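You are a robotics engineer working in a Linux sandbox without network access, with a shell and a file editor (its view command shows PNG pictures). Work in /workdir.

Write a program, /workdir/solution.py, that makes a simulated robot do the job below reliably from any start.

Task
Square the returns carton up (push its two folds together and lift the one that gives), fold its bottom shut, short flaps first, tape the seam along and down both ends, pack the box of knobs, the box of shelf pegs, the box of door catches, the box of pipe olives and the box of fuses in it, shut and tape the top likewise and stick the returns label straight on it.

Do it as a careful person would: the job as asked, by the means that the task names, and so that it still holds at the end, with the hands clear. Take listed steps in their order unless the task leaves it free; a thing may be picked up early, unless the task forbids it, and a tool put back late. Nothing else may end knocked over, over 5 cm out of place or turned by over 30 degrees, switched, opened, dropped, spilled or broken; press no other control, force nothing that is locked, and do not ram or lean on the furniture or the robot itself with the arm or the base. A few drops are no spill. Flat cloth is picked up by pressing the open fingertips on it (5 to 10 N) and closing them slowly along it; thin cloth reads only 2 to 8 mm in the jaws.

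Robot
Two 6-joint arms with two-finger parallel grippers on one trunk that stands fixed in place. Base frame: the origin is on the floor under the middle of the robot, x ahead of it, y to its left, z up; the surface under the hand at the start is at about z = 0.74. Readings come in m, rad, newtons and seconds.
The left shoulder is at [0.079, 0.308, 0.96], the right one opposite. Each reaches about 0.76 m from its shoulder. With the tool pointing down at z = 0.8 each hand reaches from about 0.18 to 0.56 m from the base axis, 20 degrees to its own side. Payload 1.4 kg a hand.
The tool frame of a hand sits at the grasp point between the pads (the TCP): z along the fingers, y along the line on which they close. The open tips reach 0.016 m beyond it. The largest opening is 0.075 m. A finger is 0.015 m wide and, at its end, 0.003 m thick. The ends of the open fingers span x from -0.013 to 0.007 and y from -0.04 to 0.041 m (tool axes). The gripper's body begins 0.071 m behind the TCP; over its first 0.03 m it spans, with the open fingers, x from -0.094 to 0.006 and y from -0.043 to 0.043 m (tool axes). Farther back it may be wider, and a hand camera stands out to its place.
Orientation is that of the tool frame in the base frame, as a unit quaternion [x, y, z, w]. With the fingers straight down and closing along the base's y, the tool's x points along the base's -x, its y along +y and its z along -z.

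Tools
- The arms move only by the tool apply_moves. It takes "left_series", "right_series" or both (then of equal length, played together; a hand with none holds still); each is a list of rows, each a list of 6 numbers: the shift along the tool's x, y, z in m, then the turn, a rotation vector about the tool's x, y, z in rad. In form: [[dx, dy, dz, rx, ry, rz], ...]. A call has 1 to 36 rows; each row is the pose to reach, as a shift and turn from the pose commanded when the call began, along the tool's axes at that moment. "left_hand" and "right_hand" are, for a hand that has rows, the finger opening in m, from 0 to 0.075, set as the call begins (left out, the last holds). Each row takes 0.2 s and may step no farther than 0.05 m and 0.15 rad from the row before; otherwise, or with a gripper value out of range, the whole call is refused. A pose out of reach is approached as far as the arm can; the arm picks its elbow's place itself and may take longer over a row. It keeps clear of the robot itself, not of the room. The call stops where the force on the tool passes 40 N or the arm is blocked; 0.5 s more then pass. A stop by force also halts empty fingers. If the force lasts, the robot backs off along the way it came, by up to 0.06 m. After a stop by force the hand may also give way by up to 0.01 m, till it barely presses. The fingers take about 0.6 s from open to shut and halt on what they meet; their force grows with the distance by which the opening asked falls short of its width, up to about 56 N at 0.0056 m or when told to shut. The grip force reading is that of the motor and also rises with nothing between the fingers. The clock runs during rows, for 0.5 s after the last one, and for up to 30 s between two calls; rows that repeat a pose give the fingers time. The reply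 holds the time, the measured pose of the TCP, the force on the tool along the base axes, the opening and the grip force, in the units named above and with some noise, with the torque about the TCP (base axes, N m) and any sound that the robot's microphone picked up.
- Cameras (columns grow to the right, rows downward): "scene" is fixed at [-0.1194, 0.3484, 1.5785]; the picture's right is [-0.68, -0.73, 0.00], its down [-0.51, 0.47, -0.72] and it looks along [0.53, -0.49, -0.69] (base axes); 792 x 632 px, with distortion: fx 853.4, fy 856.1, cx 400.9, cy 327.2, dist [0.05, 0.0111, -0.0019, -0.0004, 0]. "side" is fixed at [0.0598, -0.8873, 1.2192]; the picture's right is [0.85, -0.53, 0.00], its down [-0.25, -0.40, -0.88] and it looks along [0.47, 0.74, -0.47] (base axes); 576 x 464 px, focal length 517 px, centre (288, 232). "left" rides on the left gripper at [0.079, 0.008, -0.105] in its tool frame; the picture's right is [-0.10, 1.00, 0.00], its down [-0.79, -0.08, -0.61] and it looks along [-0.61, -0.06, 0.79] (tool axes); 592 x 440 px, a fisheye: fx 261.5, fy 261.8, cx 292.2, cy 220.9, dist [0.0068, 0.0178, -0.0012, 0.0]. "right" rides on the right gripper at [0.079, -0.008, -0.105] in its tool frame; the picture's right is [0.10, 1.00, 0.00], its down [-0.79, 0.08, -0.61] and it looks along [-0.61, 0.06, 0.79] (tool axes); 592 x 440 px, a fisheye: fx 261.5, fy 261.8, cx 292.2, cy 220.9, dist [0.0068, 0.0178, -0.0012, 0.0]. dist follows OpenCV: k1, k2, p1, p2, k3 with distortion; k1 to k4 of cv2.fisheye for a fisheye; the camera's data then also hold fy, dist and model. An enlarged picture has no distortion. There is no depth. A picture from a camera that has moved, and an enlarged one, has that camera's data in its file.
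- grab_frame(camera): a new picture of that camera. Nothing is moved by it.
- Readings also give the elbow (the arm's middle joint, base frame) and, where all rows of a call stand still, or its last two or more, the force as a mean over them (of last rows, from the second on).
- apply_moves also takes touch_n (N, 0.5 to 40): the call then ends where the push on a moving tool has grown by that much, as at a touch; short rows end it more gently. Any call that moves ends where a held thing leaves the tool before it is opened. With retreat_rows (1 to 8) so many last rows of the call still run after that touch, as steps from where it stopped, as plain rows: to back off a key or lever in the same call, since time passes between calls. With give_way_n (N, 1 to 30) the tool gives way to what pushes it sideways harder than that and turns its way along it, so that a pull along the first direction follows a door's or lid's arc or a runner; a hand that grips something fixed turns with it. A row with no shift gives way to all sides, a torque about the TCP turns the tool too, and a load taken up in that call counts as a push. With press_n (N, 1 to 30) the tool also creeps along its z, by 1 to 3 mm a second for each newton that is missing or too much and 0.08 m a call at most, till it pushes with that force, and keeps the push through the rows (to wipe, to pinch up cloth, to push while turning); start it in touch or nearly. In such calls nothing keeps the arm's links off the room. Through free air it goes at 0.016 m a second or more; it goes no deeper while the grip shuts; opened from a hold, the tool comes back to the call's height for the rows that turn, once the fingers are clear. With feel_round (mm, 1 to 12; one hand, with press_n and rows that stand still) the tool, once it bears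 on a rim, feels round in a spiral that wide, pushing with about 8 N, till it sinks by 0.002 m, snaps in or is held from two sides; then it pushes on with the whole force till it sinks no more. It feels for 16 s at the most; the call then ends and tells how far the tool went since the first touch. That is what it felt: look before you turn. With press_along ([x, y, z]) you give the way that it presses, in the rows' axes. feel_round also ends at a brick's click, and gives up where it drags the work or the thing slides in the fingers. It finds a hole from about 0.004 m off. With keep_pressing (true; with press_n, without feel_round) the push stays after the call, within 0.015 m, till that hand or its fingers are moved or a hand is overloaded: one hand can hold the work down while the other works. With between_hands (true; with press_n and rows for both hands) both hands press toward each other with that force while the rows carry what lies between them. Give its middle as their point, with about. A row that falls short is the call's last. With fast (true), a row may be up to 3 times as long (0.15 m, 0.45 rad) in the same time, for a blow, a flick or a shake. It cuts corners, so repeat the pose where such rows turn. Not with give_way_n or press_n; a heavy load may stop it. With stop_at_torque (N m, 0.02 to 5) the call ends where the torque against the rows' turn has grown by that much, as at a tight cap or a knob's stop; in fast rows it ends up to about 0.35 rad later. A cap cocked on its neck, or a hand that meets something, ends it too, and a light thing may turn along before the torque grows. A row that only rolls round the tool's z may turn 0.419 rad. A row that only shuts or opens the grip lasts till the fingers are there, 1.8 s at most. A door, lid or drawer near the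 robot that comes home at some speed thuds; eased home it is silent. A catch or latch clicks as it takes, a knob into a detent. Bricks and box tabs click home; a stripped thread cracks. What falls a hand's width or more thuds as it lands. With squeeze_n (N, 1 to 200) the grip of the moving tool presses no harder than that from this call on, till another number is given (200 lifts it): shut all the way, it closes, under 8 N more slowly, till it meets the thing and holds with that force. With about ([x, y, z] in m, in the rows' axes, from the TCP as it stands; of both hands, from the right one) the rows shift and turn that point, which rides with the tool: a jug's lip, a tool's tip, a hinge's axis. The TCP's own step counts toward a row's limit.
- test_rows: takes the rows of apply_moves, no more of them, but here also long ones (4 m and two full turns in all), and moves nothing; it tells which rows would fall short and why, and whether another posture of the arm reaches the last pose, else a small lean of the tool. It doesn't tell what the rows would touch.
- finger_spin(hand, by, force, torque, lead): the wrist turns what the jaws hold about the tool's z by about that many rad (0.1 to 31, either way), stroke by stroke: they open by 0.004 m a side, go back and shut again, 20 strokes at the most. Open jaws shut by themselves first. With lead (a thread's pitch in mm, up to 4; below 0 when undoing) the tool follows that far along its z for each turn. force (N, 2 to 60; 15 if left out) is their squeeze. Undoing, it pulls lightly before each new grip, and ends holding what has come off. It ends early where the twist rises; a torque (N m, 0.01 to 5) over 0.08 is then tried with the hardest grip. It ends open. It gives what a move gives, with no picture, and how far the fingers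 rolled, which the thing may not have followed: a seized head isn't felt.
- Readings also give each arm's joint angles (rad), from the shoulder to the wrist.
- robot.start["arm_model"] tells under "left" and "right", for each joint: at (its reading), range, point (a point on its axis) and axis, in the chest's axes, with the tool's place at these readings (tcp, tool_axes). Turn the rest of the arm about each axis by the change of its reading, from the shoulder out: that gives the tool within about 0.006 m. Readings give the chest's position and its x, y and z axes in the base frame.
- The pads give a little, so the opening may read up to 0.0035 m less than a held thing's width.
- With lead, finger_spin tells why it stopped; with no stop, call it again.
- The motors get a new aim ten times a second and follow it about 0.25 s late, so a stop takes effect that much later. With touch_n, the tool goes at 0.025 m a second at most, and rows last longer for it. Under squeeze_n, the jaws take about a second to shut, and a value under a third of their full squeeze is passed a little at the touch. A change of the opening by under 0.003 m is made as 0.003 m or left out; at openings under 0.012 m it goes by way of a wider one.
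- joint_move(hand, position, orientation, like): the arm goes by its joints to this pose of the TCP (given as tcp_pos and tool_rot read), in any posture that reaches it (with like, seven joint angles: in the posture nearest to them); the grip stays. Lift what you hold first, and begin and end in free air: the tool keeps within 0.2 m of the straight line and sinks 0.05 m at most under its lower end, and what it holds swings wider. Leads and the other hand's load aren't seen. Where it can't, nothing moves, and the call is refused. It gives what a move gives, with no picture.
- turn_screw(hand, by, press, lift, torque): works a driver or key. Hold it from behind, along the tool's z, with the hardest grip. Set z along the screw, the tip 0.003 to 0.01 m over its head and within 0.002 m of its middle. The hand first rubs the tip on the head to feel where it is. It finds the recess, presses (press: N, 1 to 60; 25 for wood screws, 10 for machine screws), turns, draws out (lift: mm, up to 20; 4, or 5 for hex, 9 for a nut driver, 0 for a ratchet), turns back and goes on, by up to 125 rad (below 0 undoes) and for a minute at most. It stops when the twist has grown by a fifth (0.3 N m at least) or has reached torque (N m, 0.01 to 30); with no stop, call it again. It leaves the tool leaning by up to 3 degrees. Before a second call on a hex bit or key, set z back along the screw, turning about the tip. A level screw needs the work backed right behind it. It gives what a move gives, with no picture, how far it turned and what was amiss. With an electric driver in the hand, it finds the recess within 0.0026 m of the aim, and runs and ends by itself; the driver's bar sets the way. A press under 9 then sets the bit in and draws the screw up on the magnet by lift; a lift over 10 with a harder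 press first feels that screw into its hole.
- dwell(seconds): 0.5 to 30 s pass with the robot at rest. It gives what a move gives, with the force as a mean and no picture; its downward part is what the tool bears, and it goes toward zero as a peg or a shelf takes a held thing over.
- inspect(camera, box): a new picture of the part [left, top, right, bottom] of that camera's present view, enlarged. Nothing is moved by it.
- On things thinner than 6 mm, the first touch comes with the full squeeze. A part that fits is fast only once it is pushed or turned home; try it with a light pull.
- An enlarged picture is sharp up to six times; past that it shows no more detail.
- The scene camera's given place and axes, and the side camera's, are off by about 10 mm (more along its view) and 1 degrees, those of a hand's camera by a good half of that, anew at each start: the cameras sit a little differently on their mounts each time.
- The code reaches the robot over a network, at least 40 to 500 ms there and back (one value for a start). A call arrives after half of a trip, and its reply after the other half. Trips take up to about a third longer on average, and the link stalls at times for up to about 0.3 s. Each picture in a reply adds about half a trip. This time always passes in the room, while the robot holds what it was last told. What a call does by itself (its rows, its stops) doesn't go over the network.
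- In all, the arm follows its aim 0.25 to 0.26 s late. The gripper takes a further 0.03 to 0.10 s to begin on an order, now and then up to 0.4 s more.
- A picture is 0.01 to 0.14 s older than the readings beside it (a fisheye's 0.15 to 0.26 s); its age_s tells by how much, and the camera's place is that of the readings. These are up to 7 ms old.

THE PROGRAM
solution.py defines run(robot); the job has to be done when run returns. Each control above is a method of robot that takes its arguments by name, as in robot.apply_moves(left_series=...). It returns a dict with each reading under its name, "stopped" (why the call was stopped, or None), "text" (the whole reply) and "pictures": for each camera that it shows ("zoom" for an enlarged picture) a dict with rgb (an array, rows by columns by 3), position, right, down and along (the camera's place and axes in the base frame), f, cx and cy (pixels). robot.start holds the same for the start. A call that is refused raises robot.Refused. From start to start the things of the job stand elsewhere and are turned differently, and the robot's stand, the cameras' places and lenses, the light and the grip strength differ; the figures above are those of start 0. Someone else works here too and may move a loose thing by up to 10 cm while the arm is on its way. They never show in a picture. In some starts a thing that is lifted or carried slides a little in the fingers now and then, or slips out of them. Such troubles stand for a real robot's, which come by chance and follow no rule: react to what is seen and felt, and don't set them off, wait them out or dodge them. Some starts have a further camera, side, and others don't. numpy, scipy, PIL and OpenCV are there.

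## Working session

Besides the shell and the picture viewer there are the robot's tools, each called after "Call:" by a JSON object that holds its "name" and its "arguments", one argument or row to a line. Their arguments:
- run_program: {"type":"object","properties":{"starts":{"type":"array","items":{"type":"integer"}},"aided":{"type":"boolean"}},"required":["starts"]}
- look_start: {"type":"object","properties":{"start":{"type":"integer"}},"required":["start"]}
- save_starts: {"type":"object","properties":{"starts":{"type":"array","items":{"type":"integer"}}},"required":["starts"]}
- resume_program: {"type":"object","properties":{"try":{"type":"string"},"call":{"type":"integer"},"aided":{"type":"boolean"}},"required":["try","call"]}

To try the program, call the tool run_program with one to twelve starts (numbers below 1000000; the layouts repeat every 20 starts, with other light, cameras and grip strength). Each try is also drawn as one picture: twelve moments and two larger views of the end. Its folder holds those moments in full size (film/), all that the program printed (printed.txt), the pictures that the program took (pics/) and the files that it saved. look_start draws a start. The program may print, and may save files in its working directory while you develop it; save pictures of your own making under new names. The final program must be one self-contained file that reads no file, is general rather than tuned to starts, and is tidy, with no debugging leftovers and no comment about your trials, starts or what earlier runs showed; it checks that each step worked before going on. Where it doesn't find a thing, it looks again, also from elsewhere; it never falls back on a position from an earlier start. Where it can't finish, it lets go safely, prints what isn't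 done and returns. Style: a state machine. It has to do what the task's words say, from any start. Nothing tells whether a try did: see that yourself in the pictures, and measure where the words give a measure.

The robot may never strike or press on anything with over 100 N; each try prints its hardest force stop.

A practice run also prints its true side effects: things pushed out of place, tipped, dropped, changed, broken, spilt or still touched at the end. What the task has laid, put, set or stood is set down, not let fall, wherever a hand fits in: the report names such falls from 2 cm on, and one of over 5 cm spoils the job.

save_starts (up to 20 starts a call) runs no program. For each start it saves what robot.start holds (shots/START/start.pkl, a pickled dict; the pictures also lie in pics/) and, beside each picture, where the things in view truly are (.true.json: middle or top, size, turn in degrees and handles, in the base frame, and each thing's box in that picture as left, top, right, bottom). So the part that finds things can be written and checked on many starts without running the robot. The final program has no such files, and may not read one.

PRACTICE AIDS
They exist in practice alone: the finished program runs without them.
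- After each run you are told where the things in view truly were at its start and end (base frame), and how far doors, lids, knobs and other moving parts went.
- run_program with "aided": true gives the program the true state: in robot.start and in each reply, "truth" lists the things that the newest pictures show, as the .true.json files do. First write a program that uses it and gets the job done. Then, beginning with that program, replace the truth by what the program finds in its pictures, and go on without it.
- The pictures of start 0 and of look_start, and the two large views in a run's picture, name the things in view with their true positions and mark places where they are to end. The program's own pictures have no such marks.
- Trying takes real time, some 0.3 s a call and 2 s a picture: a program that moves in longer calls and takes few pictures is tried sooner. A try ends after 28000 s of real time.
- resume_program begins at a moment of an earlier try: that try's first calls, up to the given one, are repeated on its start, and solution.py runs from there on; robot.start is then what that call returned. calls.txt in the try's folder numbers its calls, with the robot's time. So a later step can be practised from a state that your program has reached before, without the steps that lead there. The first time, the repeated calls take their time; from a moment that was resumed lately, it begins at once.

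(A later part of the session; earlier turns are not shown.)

```bash
cd /workdir && cat src/j_carton.py
```

```text
# ----------------------------------------------------------------------------
# Making up the carton: squaring it, standing it on end, folding its flaps and turning it over.
# ----------------------------------------------------------------------------
BOTTOM_SITES = (0.42, 0.47), (-0.15, -0.11), (-53, -49)
TOP_SITES = (0.448, 0.48), (-0.155, -0.145), (-54, -45)
FOLD_PUSH, HARD_PUSH, CLASP = 13, 27, 8.5
END = LENGTH / 2 + BOARD


def standing_carton(site):
    """The open tube on its flaps, at a place on the table."""
    return Carton(site).grounded()


def open_carton(site):
    """The carton with its bottom shut, at a place on the table."""
    return Carton(site).folded(range(4), SHUT).upended().placed(site).grounded()


def hull(T):
    """One block round a carton with its flaps straight."""
    return block(T, LENGTH + 0.03, WIDTH + 0.01, 2 * (HINGE[1] + FLAP))


def fold_fingers(carton, angle, shift, left_lean, left_out, right_out, place, force=0.0, steep=None, off=0.0):
    """Both closed hands at the folds of a lying carton whose corners stand at some angles (degrees).
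    Gives for each hand its poses and its push."""
    u = heading(yaw_of(axis(carton.T, 0)))
    v = np.cross(Z, u)
    foot = origin(carton.wall(3)) * (1, 1, 0) + (TABLE + BOARD) * Z + times(shift, u) + times(place, v)
    left_fold = foot - LENGTH / 2 * u
    right_fold = foot + LENGTH / 2 * u + WIDTH * (times(np.cos(rad(angle)), u) + times(np.sin(rad(angle)), Z))

    def leaning(lean, out):
        return axes(times(np.sin(rad(lean)), u) + times(out, v) - times(np.cos(rad(lean)), Z), x=-v)

    R = leaning(np.interp(angle, (2, 20, 45, 90, 120), (0, 7, 15, 32, 38)), right_out)
    deep = np.interp(angle, (2, 14, 45, 100), (0.007, 0.012, 0.02, 0.028))
    right = tip_at(right_fold - times(0.003 + 0.2 * deep + off, R[..., 1]) + times(deep, R[..., 2]), R)
    R = leaning(left_lean + (45 - left_lean) * np.interp(angle, (14, 100), (0, 1)), left_out)
    left = tip_at(left_fold - times(0.004 + off, u) + times(np.interp(angle, (45, 70), (0, 0.009)), Z), R)
    down = rad(np.interp(angle, (0, 60, 105), (0, 24.6, 69)) if steep is None else steep)
    push = times(force, -times(np.cos(down), u) - times(np.sin(down), Z))
    stay = (times(np.minimum(-dot(push, u) * np.interp(angle, (20, 45), (0.8, 1)), 17), u)
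            - times(np.interp(angle, (24, 60), (14, 0)) * np.minimum(np.divide(force, 8), 1), Z))
    return {"left": (left, stay), "right": (right, push)}


def flap_pinch(slant, face, place, back=0.0):
    """The tool on a flap's edge, in the flap's frame: slanted in its plane, at a place along it."""
    z = vec(np.sin(slant), 0, -np.cos(slant))
    return pose(vec(place, 0, FLAP - 0.012) - times(back, z), axes(z, y=times(face, Y)))


def flap_pinches(side, slants):
    half = (WIDTH, LENGTH)[side % 2] / 2 - 0.02
    slant, face, share = choices(rad(slants), (1, -1), (0, -0.5, 0.5, 1))
    place = np.where(share == 1, -np.sign(slant), share) * half
    return flap_pinch(slant, face, place), (0.002 * np.abs(slant) + 0.03 * np.abs(place))[:, 0]


def apart(carton, side):
    """A carton's blocks but for one upper flap, and that flap."""
    blocks = carton.blocks()
    flap = blocks.pop(3 * side + 1)
    return blocks, [flap]


def flap_tips(carton, side, angles):
    """Where a fingertip bears on the outside of a flap."""
    return at(carton.flap(side, rad(angles)), (0, -0.004, 0.066))


def end_finger(hand, R, lines, force=0.0, off=0.0):
    """A closed hand on its end of a carton that lies along some lines: its poses and its push."""
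    out = -SIDE[hand] * axis(lines, 0)
    return tip_at(origin(lines) + out * (END - 0.001 + off), R), force * (0.06 * Z - out)


class Folding(Boxing):
    def choose_site(self, ideal, behind):
        """A place for the carton near the ideal ones (a table of x, y and heading), with some room behind."""
        (front, _), _ = self.table
        xs, ys, yaws = ideal
        x, y, yaw = choices(xs[0] + np.arange(-0.03, 0.1, 0.005), ys[0] + np.arange(-0.07, 0.07, 0.005), np.arange(-66, -40, 3))
        sites = lying(x, y, TABLE, rad(yaw))
        foot = at(sites, vec(*choices((-1, 1), (-1, 1)), 0)[:, 0] * (LENGTH / 2, WIDTH / 2, 0))
        swing = at(sites, ground((-0.13, 0.13), (-0.1, behind), 0.05, 0.02).reshape(-1, 3))
        fixed = off_blocks(swing, self.blocks((*FIXTURES, "carton", *BOXES))).min(1)
        cost = (np.abs(x - xs[0]) + 0.7 * np.abs(y - np.interp(x, xs, ys)) + 0.002 * np.abs(yaw - np.interp(x, xs, yaws)))[:, 0]
        cost += 5 * np.maximum(front - 0.03 - foot[..., 0].min(1), 0) + 5 * np.maximum(0.015 - fixed, 0)
        site = sites[np.argmin(cost), 0]
        note("site", origin(site).round(3), deg(yaw_of(axis(site, 0))).round(), cost.min().round(3))  # DEV
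        return site

    def keep_out(self):
        """Where no box may lie while the carton is squared, stood up and turned over."""
        wall = level(self.carton.wall(3) @ pose(R=rot(X, -SHUT)), TABLE)
        way = between(wall @ pose((0.03, 0.03, 0)), self.bottom_site, np.linspace(0.3, 1, 4))
        return [block(wall @ pose((-LENGTH / 2 - 0.02, 0, 0)), 0.05, 0.07, 0.2), *(block(T, 0.26, 0.19, 0.2) for T in way),
                block(wall @ pose((LENGTH / 2 + WIDTH + 0.03, -0.05, 0)), 0.1, 0.25, 0.2),
                block(self.bottom_site @ pose((0, 0.02, 0)), 0.28, 0.25, 0.2), block(self.top_site, 0.29, 0.23, 0.2),
                block(self.bottom_site @ pose((0.15, 0, 0)), 0.2, 0.2, 0.2)]

    def plan_squaring(self):
        """How far the carton is shifted, how the fingers lean, and where along the folds they bear."""
        carton, others = self.carton, self.blocks((*FIXTURES, "carton"))
        u = axis(carton.T, 0)
        shifts = np.arange(0, 0.13, 0.02)
        bent = Carton(carton.T, rad(140))
        bent = bent.placed(shifted(bent.T, origin(carton.wall(3)) - origin(bent.wall(3))))
        P = np.concatenate([at(T, vec(*choices(*[np.linspace(-1, 1, 9)] * 2), 0)[:, 0, [0, 2, 1]] * half)
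                            for T, half in bent.blocks()[6:9]])
        room = off_blocks(P + times(shifts, u)[:, None], others).min(1)
        shift = shifts[np.argmax(np.minimum(room, 0.02) - 0.01 * np.abs(shifts - 0.02))]
        left_lean, left_out, right_out, place = choices((15, 23, 31, 39), (0.1, 0.3, 0.5), (0.1, 0.25, 0.4, 0.55), (0, -0.025, 0.025))
        angle = np.array([2, 21, 45, 70, 105, 137])
        fingers = fold_fingers(carton, angle, shift * np.interp(angle, (70, 105), (0, 1)), left_lean, left_out, right_out,
                               place, vec(FOLD_PUSH, HARD_PUSH - 2, 7, 5.5, 5.5, 6))
        before = fold_fingers(carton, angle[:1], 0, left_lean, left_out, right_out, place, off=0.014)
        scores = []
        for hand, (poses, push) in fingers.items():
            count = len(angle) - (hand == "left")
            poses, push = chained(raised(before[hand][0], 0.04), poses[:, :count]), np.insert(push[:count], 0, 0, 0)
            scores.append(self.rate(hand, poses, but=("table", "carton"), gripped=self.room["table"],
                                    wrench=np.hstack([push, 0 * push])))
        score = np.minimum(np.min(scores, 0), 0.012) - (0.0004 * (left_lean - 15) + 0.004 * (left_out + right_out) + 0.08 * np.abs(place))[:, 0]
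        k = best(score + 0.01, "square the carton")
        note("  squaring", shift, left_lean[k], left_out[k], right_out[k], place[k], scores[0][k].round(3), scores[1][k].round(3))  # DEV
        return shift, [v[k, 0] for v in (left_lean, left_out, right_out, place)]

    def open_out(self):
        """Pushes the flat carton's folds together, lifts the right one, and bends the corners well past square."""
        shift, style = self.plan_squaring()

        def fingers(angle, force=0.0, hands=HANDS, **more):
            angle = np.atleast_1d(angle).astype(float)
            moved = shift * (1 if "steep" in more else np.interp(angle, (70, 105), (0, 1)))
            found = fold_fingers(carton, angle, moved, *style, force, **more)
            return {hand: Path(*found[hand]) for hand in hands}

        def follow(angles):
            self.move(fingers(angles, np.minimum(FOLD_PUSH, 5 / np.sin(rad(np.minimum(angles, 65))))), speed=0.05, turn=0.4)
            for hand in HANDS:
                if norm(self.off_course(hand)) > 0.06:
                    raise Trouble(f"the {hand} finger has lost its fold")

        def span():
            return norm(at(self.arms["left"].now, TIP) - at(self.arms["right"].now, TIP))

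        carton = self.carton
        start = max(deg(carton.corner), 2)
        self.travel({hand: raised(path.poses[0], 0.05) for hand, path in fingers(start, off=0.014).items()}, dict.fromkeys(HANDS, 0))
        self.confirm_carton()
        carton = self.carton
        self.move({hand: raised(path.poses, vec(0.03, 0.005)) for hand, path in fingers(start, off=0.014).items()})
        self.settle(*HANDS)
        self.move({hand: raised(path.poses, -0.002) for hand, path in fingers(start, off=0.01).items()}, speed=0.05)
        self.move(fingers(start, 3), speed=0.05)
        flat = span()
        for most in (HARD_PUSH, HARD_PUSH + 3, HARD_PUSH + 6) if start < 10 else ():
            follow(np.linspace(2, 12, 5))
            self.move(fingers(vec(15, 18, 21, 24, 27), vec(18, most - 4, most, most - 5, 12)), speed=0.15, brief=True)
            follow(np.linspace(30, 42, 5))
            note("  span", round(flat, 4), round(span(), 4))  # DEV
            if span() < flat - 0.008:
                break
        else:
            if start < 10:
                raise Trouble("neither fold gives")
        follow(np.linspace(max(start, 45 * (start < 10)), 105, 20))
        left, u = self.arms["left"].now, axis(carton.T, 0)
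        self.move({"left": chained(shifted(left, 0.02 * (Z - u)), shifted(left, 0.14 * Z - 0.1 * u))})
        self.overbend(lambda angles, force: fingers(angles, force, ["right"], steep=75), 105, 137)
        return shifted(carton.wall(3), shift * u)

    def overbend(self, finger, start, most):
        self.move(finger(np.arange(start, most + 1, 4), 6), speed=0.05, hold=10)
        angles = np.arange(most, 84, -4)
        self.move(finger(angles, np.interp(angles, (90, most), (0, 6))), speed=0.06)
        self.move({"right": shifted(self.arms["right"].goal, 0.05 * Z + 0.03 * axis(self.carton.T, 0))})

    def bend_further(self):
        """Bends a tube that has sprung back too far past square once more."""
        carton, (_, style) = self.carton, self.plan_squaring()
        start = deg(carton.corner)

        def finger(angles, force, off=0.0):
            return {"right": Path(*fold_fingers(carton, np.atleast_1d(angles), 0, *style, force, 75, off)["right"])}

        self.approach("right", hovering(finger(start, 0, 0.012)["right"].poses, 0.05), 0)
        self.move(finger(start, 0, 0.012))
        self.overbend(finger, start, 141)
        return carton.wall(3)

    def lying_tube(self, wall, corner):
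        tube = Carton(self.carton.T, corner)
        return tube.placed(shifted(tube.T, origin(wall) - origin(tube.wall(3))))

    def shapes(self):
        carton = self.carton
        if self.state <= State.SQUARE:
            return [carton, *(self.lying_tube(carton.wall(3), rad(corner)) for corner in (2, 16, 32, 50, 68, 85))]
        rolls = (0, 1, 2, -1) if self.state is State.TURN else (0, 1) if self.state < State.BOTTOM_TAPE else ()
        return [carton, *(carton.placed(level(carton.T, TABLE) @ pose(R=rot(X, k * SHUT))).grounded() for k in rolls)]

    def square(self):
        wall = self.open_out() if self.carton.corner < rad(45) else self.bend_further()
        self.eyes.expect(self.lying_tube(wall, rad(85)), carton_doubt(0.012, 0.06, 0.08))
        self.stand_back()
        self.watch()
        if self.carton.corner < rad(78):
            raise Trouble("the carton isn't square")

    def tipping(self, tilt, low, high):
        """The lying tube's poses as it is tipped onto its far end by some angles (degrees) and carried to the site."""
        edge = vec(0, -WIDTH / 2 - BOARD, -HINGE[1] - FLAP)
        start = lying(*at(self.carton.T, edge)[:2], TABLE, yaw_of(axis(self.carton.T, 0)))
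        s = np.clip((tilt - low) / (high - low), 0, 1)
        foot = raised(between(start, self.site @ pose(edge * Y), s), np.interp(s, (0, 0.2, 0.8, 1), (0, 0.015, 0.015, 0)))
        return foot @ pose(R=rot(X, rad(90 - tilt))) @ pose(-edge)

    def standing(self, grip, tilt, low, high):
        """The tool's poses on the uppermost flap as the tube is tipped. It turns only from low to high."""
        flap = inv(self.carton.T) @ self.carton.flap(1, self.carton.flaps[1, 1])
        turned, placed = (self.tipping(t, low, high) @ flap @ grip for t in (np.clip(tilt, low, high), tilt))
        return pose(origin(placed), turned[..., :3, :3])

    def plan_standing(self):
        grips, cost = flap_pinches(1, np.arange(-60, 61, 10))
        plans = []
        for hand, low, high in [(hand, low, high) for hand in HANDS for low in (15, 28, 38) for high in (70, 80)]:
            room = 1
            for tilt in (0, low, (low + high) / 2, high, 90):
                poses = self.standing(grips, np.array([tilt], float), low, high)
                solid, flap = apart(self.carton.placed(self.tipping(tilt, low, high)), 1)
                poses = chained(backed(poses, 0.04), poses) if tilt in (0, 90) else poses
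                room = np.minimum(room, self.rate(hand, poses, 0.04, ["carton"], solid, gripped=flap))
            score = np.minimum(room, 0.015) - 1.5 * cost + 0.0001 * (high - low) - 0.005 * (low > 30) + self.whim(len(cost))
            plans.append((score.max(), hand, grips[np.argmax(score), 0], low, high))
        return plans[best(np.array([plan[0] for plan in plans]) + 0.006, "stand the carton up")][1:]

    def stand(self):
        """Stands the tube on its top flaps, by its uppermost bottom flap. That is pinched for the middle part
        of the way; before and after, it lies loosely between the fingers."""
        hand, grip, low, high = self.plan_standing()
        note("  stand", hand, low, high, origin(grip).round(3), axis(grip, 2).round(2))  # DEV

        def poses(*tilts):
            return self.standing(grip, np.hstack(tilts).astype(float), low, high)

        tilts = np.linspace(0, 90, 7)
        self.approach(hand, chained(backed(poses(0), 0.045), poses(tilts)), 0.06,
                      sweep=[hull(T) for T in self.tipping(tilts, low, high)])
        self.confirm_carton()
        self.move({hand: chained(backed(poses(0), 0.03), poses(0))}, speed=0.08)
        self.move({hand: poses(3)}, speed=0.03, grip={hand: 0.022 if low < 30 else 0.03})
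        self.move({hand: poses(np.linspace(3, low, 6))}, speed=0.06, grip={hand: 0}, squeeze_n=10)
        self.pinch(hand)
        self.arms[hand].take(CARTON_WEIGHT, at(inv(poses(low)[0]), origin(self.tipping(low, low, high))))
        self.move({hand: poses(np.linspace(low, high, 11)[1:-1])}, turn=0.5)
        self.arms[hand].let_go()
        self.move({hand: poses(high)}, speed=0.04)
        self.move({hand: poses(np.linspace(high, 90, 6))}, speed=0.06, grip={hand: 0.024})
        self.move({hand: backed(poses(90), 0.045)}, speed=0.06, grip={hand: 0.06})
        upright = Carton(self.tipping(90, low, high), self.carton.corner)
        self.eyes.expect(upright, carton_doubt(0.012, 0.08, 0.06, dict.fromkeys(LONG, 0.1)))
        self.stand_back()
        self.watch()
        if not self.on_end():
            raise Trouble("the carton hasn't stayed on end")

    def on_end(self):
        return axis(self.carton.T, 2)[2] > 0.9

    def pinch(self, hand):
        self.grip({hand: 0}, squeeze_n=40)
        if not 0.0009 < self.arms[hand].width < 0.008:
            raise Trouble(f"the {hand} hand has missed the flap")

    def plan_pinch(self, side, cartons, why):
        """The hand and the grip that can follow a flap through some states of the carton."""
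        grips, cost = flap_pinches(side, np.arange(-90, 91, 10))
        plans = []
        for hand in HANDS:
            room = 1
            for carton in cartons:
                poses = carton.flap(side, carton.flaps[1, side]) @ grips
                solid, flap = apart(carton, side)
                poses, width = (chained(backed(poses, 0.045), poses), 0.04) if carton is cartons[0] else (poses, 0)
                room = np.minimum(room, self.rate(hand, poses, width, ["carton"], solid + self.load(), gripped=flap))
            score = np.minimum(room, 0.015) - cost
            plans.append((score.max() + 0.006, hand, grips[np.argmax(score), 0]))
        plan = max(plans, key=lambda plan: plan[0])
        note("  pinch", why, side, plan[1], round(plan[0], 4), origin(plan[2]).round(3), axis(plan[2], 2).round(2))  # DEV
        return plan

    def take_flap(self, hand, side, grip, later, sweep=()):
        """Pinches a flap, with the other arm clear of the poses that are to follow."""
        def pinching():
            return self.carton.flap(side, self.carton.flaps[1, side]) @ grip

        self.approach(hand, chained(backed(pinching(), 0.045), later), 0.05, sweep=sweep)
        self.confirm_carton()
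        self.move({hand: chained(backed(pinching(), 0.03), pinching())}, speed=0.08)
        self.pinch(hand)

    def centre(self):
        """Draws the carton to the site by a long flap, or between two fingertips, unless it is there."""
        def at_site(share=1.0):
            return self.carton.placed(between(self.carton.T, raised(self.site, origin(self.carton.T)[2] - TABLE), share))

        def overhang(carton):
            return self.table[0][0] - corners(carton.blocks()[::3])[:, 0].min()

        for _ in range(3):
            distance, angle = gap(self.carton.T, at_site().T)
            if (max(distance, 0.15 * angle) < (0.016 if self.tries[self.state] else 0.028)
                    and overhang(self.carton) < max(0.035, overhang(at_site()) + 0.01)):
                return
            if self.least(LONG) > 70:
                self.slide(at_site())
                continue
            plans = [(*self.plan_pinch(side, [self.carton, at_site(0.5), at_site()], "centre"), side) for side in LONG]
            _, hand, grip, side = plans[best(np.array([plan[0] for plan in plans]), "draw the carton into place")]
            self.take_flap(hand, side, grip, at_site().flap(side, self.carton.flaps[1, side]) @ grip, at_site().blocks())
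            way = np.array([at_site(s).flap(side, self.carton.flaps[1, side]) @ grip for s in np.linspace(0, 1, 6)])
            self.move({hand: way}, speed=0.06, turn=0.4, hold=1)
            self.move({hand: backed(way[-1], 0.045)}, speed=0.06, grip={hand: 0.05})
            self.eyes.expect(at_site(), carton_doubt(0.01, 0.06, 0.04, {side: 0.1}))
            self.watch()

    def crease(self, side):
        """Pinches a flap and turns it in, so that its crease gives."""
        start = self.carton.flaps[1, side]
        for angle in rad([[45], [58, 45]][side % 2]):
            score, hand, grip = self.plan_pinch(side, [self.carton.folded([side], a) for a in np.linspace(start, angle, 3)], "crease")
            if score > 0.004:
                break
        best(np.array([score]), "fold a flap")
        rest, (down, twist) = 0.43 * angle, [(4, 0.3), (5, 0.45)][side % 2]
        self.take_flap(hand, side, grip, self.carton.flap(side, np.linspace(start, angle, 3)) @ grip)
        hinge = axis(self.carton.hinge(side), 0)
        poses = self.carton.flap(side, np.linspace(self.carton.flaps[1, side], angle, 12)[1:]) @ grip
        self.move({hand: Path(poses, -down * Z, NOWHERE, -twist * hinge)}, speed=0.05, turn=0.45, hold=3)
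        loose = self.carton.flap(side, rest) @ grip
        self.move({hand: loose}, speed=0.06, grip={hand: 0.05})
        self.move({hand: backed(loose, 0.045)})
        self.eyes.expect(self.carton.folded([side], rest), carton_doubt(0.008, 0.06, 0.05, {side: 0.15}))
        self.watch()

    def plan_push(self, sides, angles):
        """For each hand, the tool axes with which its fingertip can push its flap through some angles."""
        carton, found = self.carton, {}
        R = aimed(*choices(rad(np.arange(-180, 180, 20)), rad(np.arange(10, 61, 10)), rad(np.arange(-180, 180, 30))))
        for hand, side in sides.items():
            poses = tip_at(flap_tips(carton, side, angles), R)
            room = self.rate(hand, backed(poses[:, :1], 0.05))
            for i, angle in enumerate(angles):
                bent = carton.folded(sides.values(), rad(angle + 8)).blocks()
                room = np.minimum(room, self.rate(hand, poses[:, i:i + 1], but=["carton"], touched=bent + self.load()))
            score = np.minimum(room, 0.015) + 0.004 * np.minimum(R[:, 0, :, 2] @ axis(carton.wall(side), 1), 0.5)
            keep = np.argsort(-score)[:120:2]
            arm = self.arms[hand]
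            found[hand] = R[keep, 0], score[keep], arm.balls(arm.linkage.inverse(poses[keep])[0], 0)
        (left, left_score, (P, radii)), (right, right_score, other) = found["left"], found["right"]
        room = np.array([off_balls(middles, radii, *other).min(-1) for middles in P])
        score = np.minimum(np.minimum.outer(left_score, right_score), room - 0.006) + 0.2 * np.add.outer(left_score, right_score)
        i, j = np.unravel_index(np.argmax(score), score.shape)
        return score[i, j], {"left": left[i], "right": right[j]}

    def push_pair(self, pair, most, rest):
        """Pushes two opposite flaps in together, to some angle (degrees), and lets them spring back."""
        start = deg(min(self.carton.flaps[1, side] for side in pair)) - 12
        sides = dict(zip(HANDS, sorted(pair, key=lambda side: -origin(self.carton.wall(side))[1])))
        score, R = self.plan_push(sides, np.linspace(start, min(most, 135), 4))
        best(np.array([score + 0.004]), "push two flaps in")

        def fingers(angles, forces=(0.0, 0.0)):
            return {hand: Path(tip_at(flap_tips(self.carton, side, angles), R[hand]),
                               times(force, axis(self.carton.flap(side, rad(angles)), 1)))
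                    for (hand, side), force in zip(sides.items(), forces)}

        def reached():
            _, y, z = np.transpose([at(inv(self.carton.hinge(side)) @ self.arms[hand].now, TIP) for hand, side in sides.items()])
            note("    tips", (deg(np.arctan2(y, z)) + 3.5).round(), np.hypot(y, z).round(3))  # DEV
            return deg(np.arctan2(y, z)) + 3.5

        self.travel({hand: backed(path.poses[0], 0.045) for hand, path in fingers(vec(start)).items()}, dict.fromkeys(HANDS, 0))
        self.confirm_carton()
        self.move(fingers(vec(start)))
        aim, angle, forces = start, np.full(2, start), np.full(2, 4.0)
        for _ in range(12):
            before, angle = angle, reached()
            stalled = (aim == most) & (angle < before + 2) & ((angle > most - 10) | (forces > 9))
            if np.all((angle > most - 4) | stalled):
                break
            forces = np.clip(forces + 10 * rad(aim - angle - 4), 2, 10)
            angles = np.linspace(min(max(angle.min(), aim - 10), most), min(most, angle.min() + 30), 7)[1:]
            self.move(fingers(angles, forces), speed=0.09)
            aim = angles[-1]
        self.move(fingers(vec(aim), forces), hold=6)
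        reached()  # DEV
        back = np.linspace(aim, rest - 25, 12)
        self.move(fingers(back, [np.interp(back, (rest, aim), (0, 2))] * 2))
        self.move({hand: hovering(self.arms[hand].goal, 0.05) for hand in HANDS}, speed=0.15)
        self.eyes.expect(self.carton.folded(pair, rad(rest)), carton_doubt(0.008, 0.06, 0.05, dict.fromkeys(pair, 0.1)))
        self.stand_back()
        self.watch()

    def least(self, pair):
        return deg(min(self.carton.flaps[1, side] for side in pair))

    def fold_short(self):
        """Folds the short flaps so far past shut that they stay level."""
        self.centre()
        for side in SHORT:
            if self.least([side]) < 12:
                self.crease(side)
        for most in (149, 160):
            if self.least(SHORT) < 84:
                self.push_pair(SHORT, most, 0.59 * most)
        if self.least(SHORT) < 80:
            raise Trouble("the short flaps don't stay down")

    def fold_long(self):
        """Folds the long flaps so far that one hand can hold both down."""
        self.centre()
        for side in LONG:
            if self.least([side]) < 12:
                self.crease(side)
        if self.least(LONG) < 44:
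            self.push_pair(LONG, 92, 52)
        if self.least(LONG) < 40:
            raise Trouble("the long flaps don't stay folded")

    def plan_clasp(self, lines):
        """For each hand, the tool axes with which its fingertip can press on its end of the carton
        along some lines, and the worse of their scores."""
        R = aimed(*choices(rad(np.arange(-180, 180, 15)), rad(np.arange(20, 81, 10)), rad(np.arange(-180, 180, 30))))
        chosen, scores = {}, []
        for hand, arm in self.arms.items():
            room, strain = self.rate(hand, end_finger(hand, R, lines[[0, -1]], off=0.03)[0], but=["carton"]), 0.7
            for line in lines[:, None]:
                poses, push = end_finger(hand, R, line, CLASP)
                wrench = np.hstack([push, 0 * push])
                room = np.minimum(room, self.rate(hand, poses, but=["carton"], touched=[block(line[0], LENGTH + BOARD, 0.3, 0.3)], wrench=wrench))
                strain = np.maximum(strain, arm.strain(poses, arm.bearing(poses, wrench)[1])[:, 0])
            score = np.minimum(room, 0.012) + 0.01 * R[:, 0, :, 2] @ unit(push[0]) - 0.02 * strain + self.whim(len(R))
            k = int(np.argmax(np.where(room > 0, score, -1)))
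            chosen[hand] = R[k, 0]
            scores.append(room[k])
            note("  clasp", hand, room[k].round(3), strain[k].round(2), R[k, 0, :, 2].round(2))  # DEV
        return min(scores), chosen

    def clasp(self, R, line):
        """Presses a fingertip on each end of the carton, where a line in its frame comes out."""
        self.travel({hand: end_finger(hand, R[hand], self.carton.T @ line, off=0.03)[0] for hand in HANDS}, dict.fromkeys(HANDS, 0))
        self.confirm_carton()
        self.carry(R, self.carton.T @ line, 0, 0.01, speed=0.1)
        self.settle(*HANDS)
        self.carry(R, self.carton.T @ line, 0)
        self.carry(R, self.carton.T @ line)

    def carry(self, R, lines, force=CLASP, off=0.0, speed=0.05, hold=0):
        self.move({hand: Path(*end_finger(hand, R[hand], lines.reshape(-1, 4, 4), force, off)) for hand in HANDS}, speed, hold=hold)

    def unclasp(self, R, line, carton):
        self.carry(R, line, 0, 0.03, speed=0.06)
        self.eyes.expect(carton, carton_doubt(0.012, 0.06, 0.01, dict.fromkeys(range(4), 0.07)))
        self.stand_back()
        self.watch()

    def slide(self, goal):
        """Slides the shut carton over the table."""
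        score, R = self.plan_clasp(between(self.carton.T, goal.T, vec(0, 0.5, 1)))
        best(np.array([score]), "slide the carton into place")
        self.clasp(R, pose())
        self.carry(R, between(self.carton.T, goal.T, np.linspace(0, 1, 6)), hold=2)
        self.unclasp(R, goal.T, goal)

    def turn_over(self):
        """Lifts the carton between two fingertips that lie toward its open end, so that it swings round,
        carries it to the site and rolls it down onto its taped bottom. While it stands on its flaps,
        the fingertips lie a little to one side, so that it tips."""
        def lifting():
            start = self.carton.T @ pivot
            height = origin(start)[2]
            return level(start, height) @ pose(vec(0, way * vec(0, 0.015, 0.035, 0.05), vec(0, 0.37, 0.66, 1) * (TABLE + radius + 0.026 - height)))

        way = -1 if axis(self.carton.T, 2) @ axis(self.top_site, 1) > 0.5 else 1
        aside, up = 0.024 * (axis(self.carton.T, 2)[2] < -0.5), 0.041
        pivot, edge = pose((0, way * aside, up)), WIDTH / 2 + BOARD / 2
        radius, last = math.hypot(edge + aside, LID + up), math.atan2(edge + aside, LID + up)
        arc, radii = last * vec(-0.2, 0, 0.25, 0.5, 0.75, 1), radius + vec(0.024, 0.01, -0.003, -0.006, -0.006, -0.005)
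        for farther in (0.015, 0, 0.03):
            down = self.top_site @ pose(vec(0, way * (radii * np.sin(arc) - edge) + farther * (way > 0), radii * np.cos(arc)))
            down = chained(down, self.top_site @ pose((0, way * aside, LID + up - 0.004)))
            score, R = self.plan_clasp(chained(lifting()[[0, -1]], down[[0, 3, -2, -1]]))
            if score > 0.003:
                break
        best(np.array([score]), "turn the carton over")
        self.clasp(R, pivot)
        self.carry(R, lifting()[1:], speed=0.04, hold=4)
        self.hanging()  # DEV
        self.carry(R, between(lifting()[-1], down[0], vec(0.5, 1)), speed=0.06)
        self.hanging()  # DEV
        self.carry(R, down[1:], speed=0.045)
        self.unclasp(R, down[-1], self.carton.placed(self.top_site).grounded())

    def hanging(self):  # DEV
        os.makedirs("see", exist_ok=True); cv2.imwrite(f"see/{self.calls():04d}_hang.jpg", self.robot.grab_frame(camera="scene")["pictures"]["scene"]["rgb"][:, :, ::-1])  # DEV
```

```bash
cd /workdir && for s in 100 125 106 128 131 112 134 121 103 124 113; do echo "## $s"; grep -E "^  taping" runs/062_start$s/trace.txt | cut -c1-160 | awk 'NR%2==0 || NR==1' | head -3; done; for s in 100 106 121 103 128 131 112 134 124 113; do echo "## $s $(grep -E "    roller \[-1[0-9][0-9]\. .* [0-4][0-9]\.\]|    roller \[ ?-[5-9][0-9]\. .* [0-4][0-9]\.\]" runs/062_start$s/trace.txt | head -8 | sed 's/ *roller //; s/ False//; s/ True/T/; s/\.//g; s/  */ /g' | tr '\n' ' ')"; done
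```

```text
## 100
  taping [105] [30] 0.016 0.021 [-0.077 -0.     0.067] [ 0.42  0.   -0.91] 0.008 [-0.113  0.072  0.057] [ 0.79 -0.52 -0.31]
  taping [105] [30] 0.015 0.03 [-0.058  0.     0.066] [ 0.5   0.   -0.87] 0.016 [-0.088  0.076  0.059] [ 0.52 -0.74 -0.42]
## 125
  taping [105] [35] 0.016 0.033 [-0.078 -0.     0.066] [ 0.5   0.   -0.87] 0.009 [-0.109  0.076  0.057] [ 0.56 -0.77 -0.31]
## 106
  taping [105] [35] 0.017 0.02 [-0.058  0.     0.066] [ 0.5  -0.   -0.87] 0.016 [-0.108  0.076  0.059] [ 0.52 -0.74 -0.42]
## 128
  taping [105] [35] 0.015 0.025 [-0.058  0.     0.066] [ 0.5  -0.   -0.87] 0.015 [-0.028  0.076  0.059] [ 0.51 -0.75 -0.42]
  taping [105] [35] 0.018 0.031 [-0.075 -0.     0.067] [ 0.34  0.   -0.94] 0.017 [-0.091  0.075  0.057] [ 0.68 -0.67 -0.31]
## 131
  taping [105] [35] 0.009 0.025 [-0.077  0.     0.067] [ 0.42 -0.   -0.91] 0.015 [-0.089  0.076  0.059] [ 0.54 -0.73 -0.42]
  taping [105] [35] 0.009 0.036 [-0.058 -0.     0.066] [ 0.5  -0.   -0.87] 0.015 [-0.089  0.076  0.059] [ 0.54 -0.73 -0.42]
## 112
  taping [105] [30] 0.017 0.029 [-0.078  0.     0.066] [ 0.5  -0.   -0.87] 0.015 [-0.108  0.076  0.059] [ 0.51 -0.75 -0.42]
## 134
  taping [105] [35] 0.015 0.023 [-0.077  0.     0.067] [ 0.42 -0.   -0.91] 0.009 [-0.109  0.076  0.057] [ 0.57 -0.76 -0.31]
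  taping [105] [35] 0.02 0.02 [-0.057  0.     0.067] [ 0.42 -0.   -0.91] 0.017 [-0.07   0.075  0.057] [ 0.65 -0.69 -0.31]
## 121
  taping [105] [30] 0.024 0.023 [-0.077  0.     0.067] [ 0.42 -0.   -0.91] 0.012 [-0.111  0.073  0.059] [ 0.69 -0.59 -0.42]
## 103
  taping [105] [30] 0.014 0.027 [-0.058 -0.     0.066] [ 0.5   0.   -0.87] 0.015 [-0.112  0.073  0.057] [ 0.78 -0.55 -0.31]
  taping [105] [35] 0.015 0.029 [-0.058 -0.     0.066] [ 0.5   0.   -0.87] 0.018 [-0.108  0.076  0.059] [ 0.52 -0.74 -0.43]
## 124
  taping [105] [35] 0.011 0.029 [-0.077  0.     0.067] [ 0.42 -0.   -0.91] 0.017 [-0.028  0.076  0.059] [ 0.5  -0.75 -0.42]
  taping [105] [35] 0.014 0.04 [-0.075  0.     0.067] [ 0.34 -0.   -0.94] 0.016 [-0.091  0.075  0.057] [ 0.69 -0.66 -0.31]
## 113
  taping [105] [35] 0.011 0.029 [-0.078  0.     0.066] [ 0.5   0.   -0.87] 0.015 [-0.068  0.077  0.057] [ 0.52 -0.79 -0.31]
## 100 [-133 1 33] 0 [-133 2 35] 0 [-130 0 29] 0 [-105 -12 43] 0 [-130 -1 23] 0 [-104 -12 35] 0 [-134 1 33] 0 [-135 2 35] 0 
## 106 [-133 0 34] 0 [-134 -0 32] 0 [-130 -3 29] 0 [-107 -12 39] 0 [-130 -2 22] 0 [-107 -12 32] 0 
## 121 [-133 0 30] 0 [-133 1 30] 0 [-111 -14 44] 0 [-133 -0 26] 0 [-111 -13 37] 0 [-132 0 20] 0 [-111 -13 31] 0 
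## 103 [-133 0 32] 0 [-133 -1 34] 0 [-134 0 28] 0 [-110 -17 42] 0 [-133 2 23] 0 [-108 -17 37] 0 [-134 0 35] 0 [-134 -0 37] 0 
## 128 [-134 1 34] 0 [-133 1 36] 0 [-134 1 35] 1 [-133 -1 36] 0 [-132 -1 36] 0 [-132 -1 37] 1 
## 131 [-135 3 36] 0 [-136 1 34] 0 [-138 1 33] 1 [-134 4 35] 0 [-135 2 36] 0 [-136 1 35] 1 
## 112 [-134 0 34] 0 [-129 -4 37] 0 [-116 -13 49] 1 [-131 -1 37] 0 [-116 -8 45] 0 [-117 -8 31] 1 
## 134 [-134 -0 31] 0 [-134 1 34] 0 [-128 -1 38] 1 [-133 1 35] 0 [-133 2 37] 0 [-133 2 39] 1 
## 124 [-135 2 35] 0 [-137 -0 35] 0 [-138 -0 35] 1 [-133 1 35] 0 [-134 0 35] 0 [-135 -1 34] 1 
## 113 [-134 3 36] 0 [-135 -2 32] 0 [-139 -3 30] 1 
```

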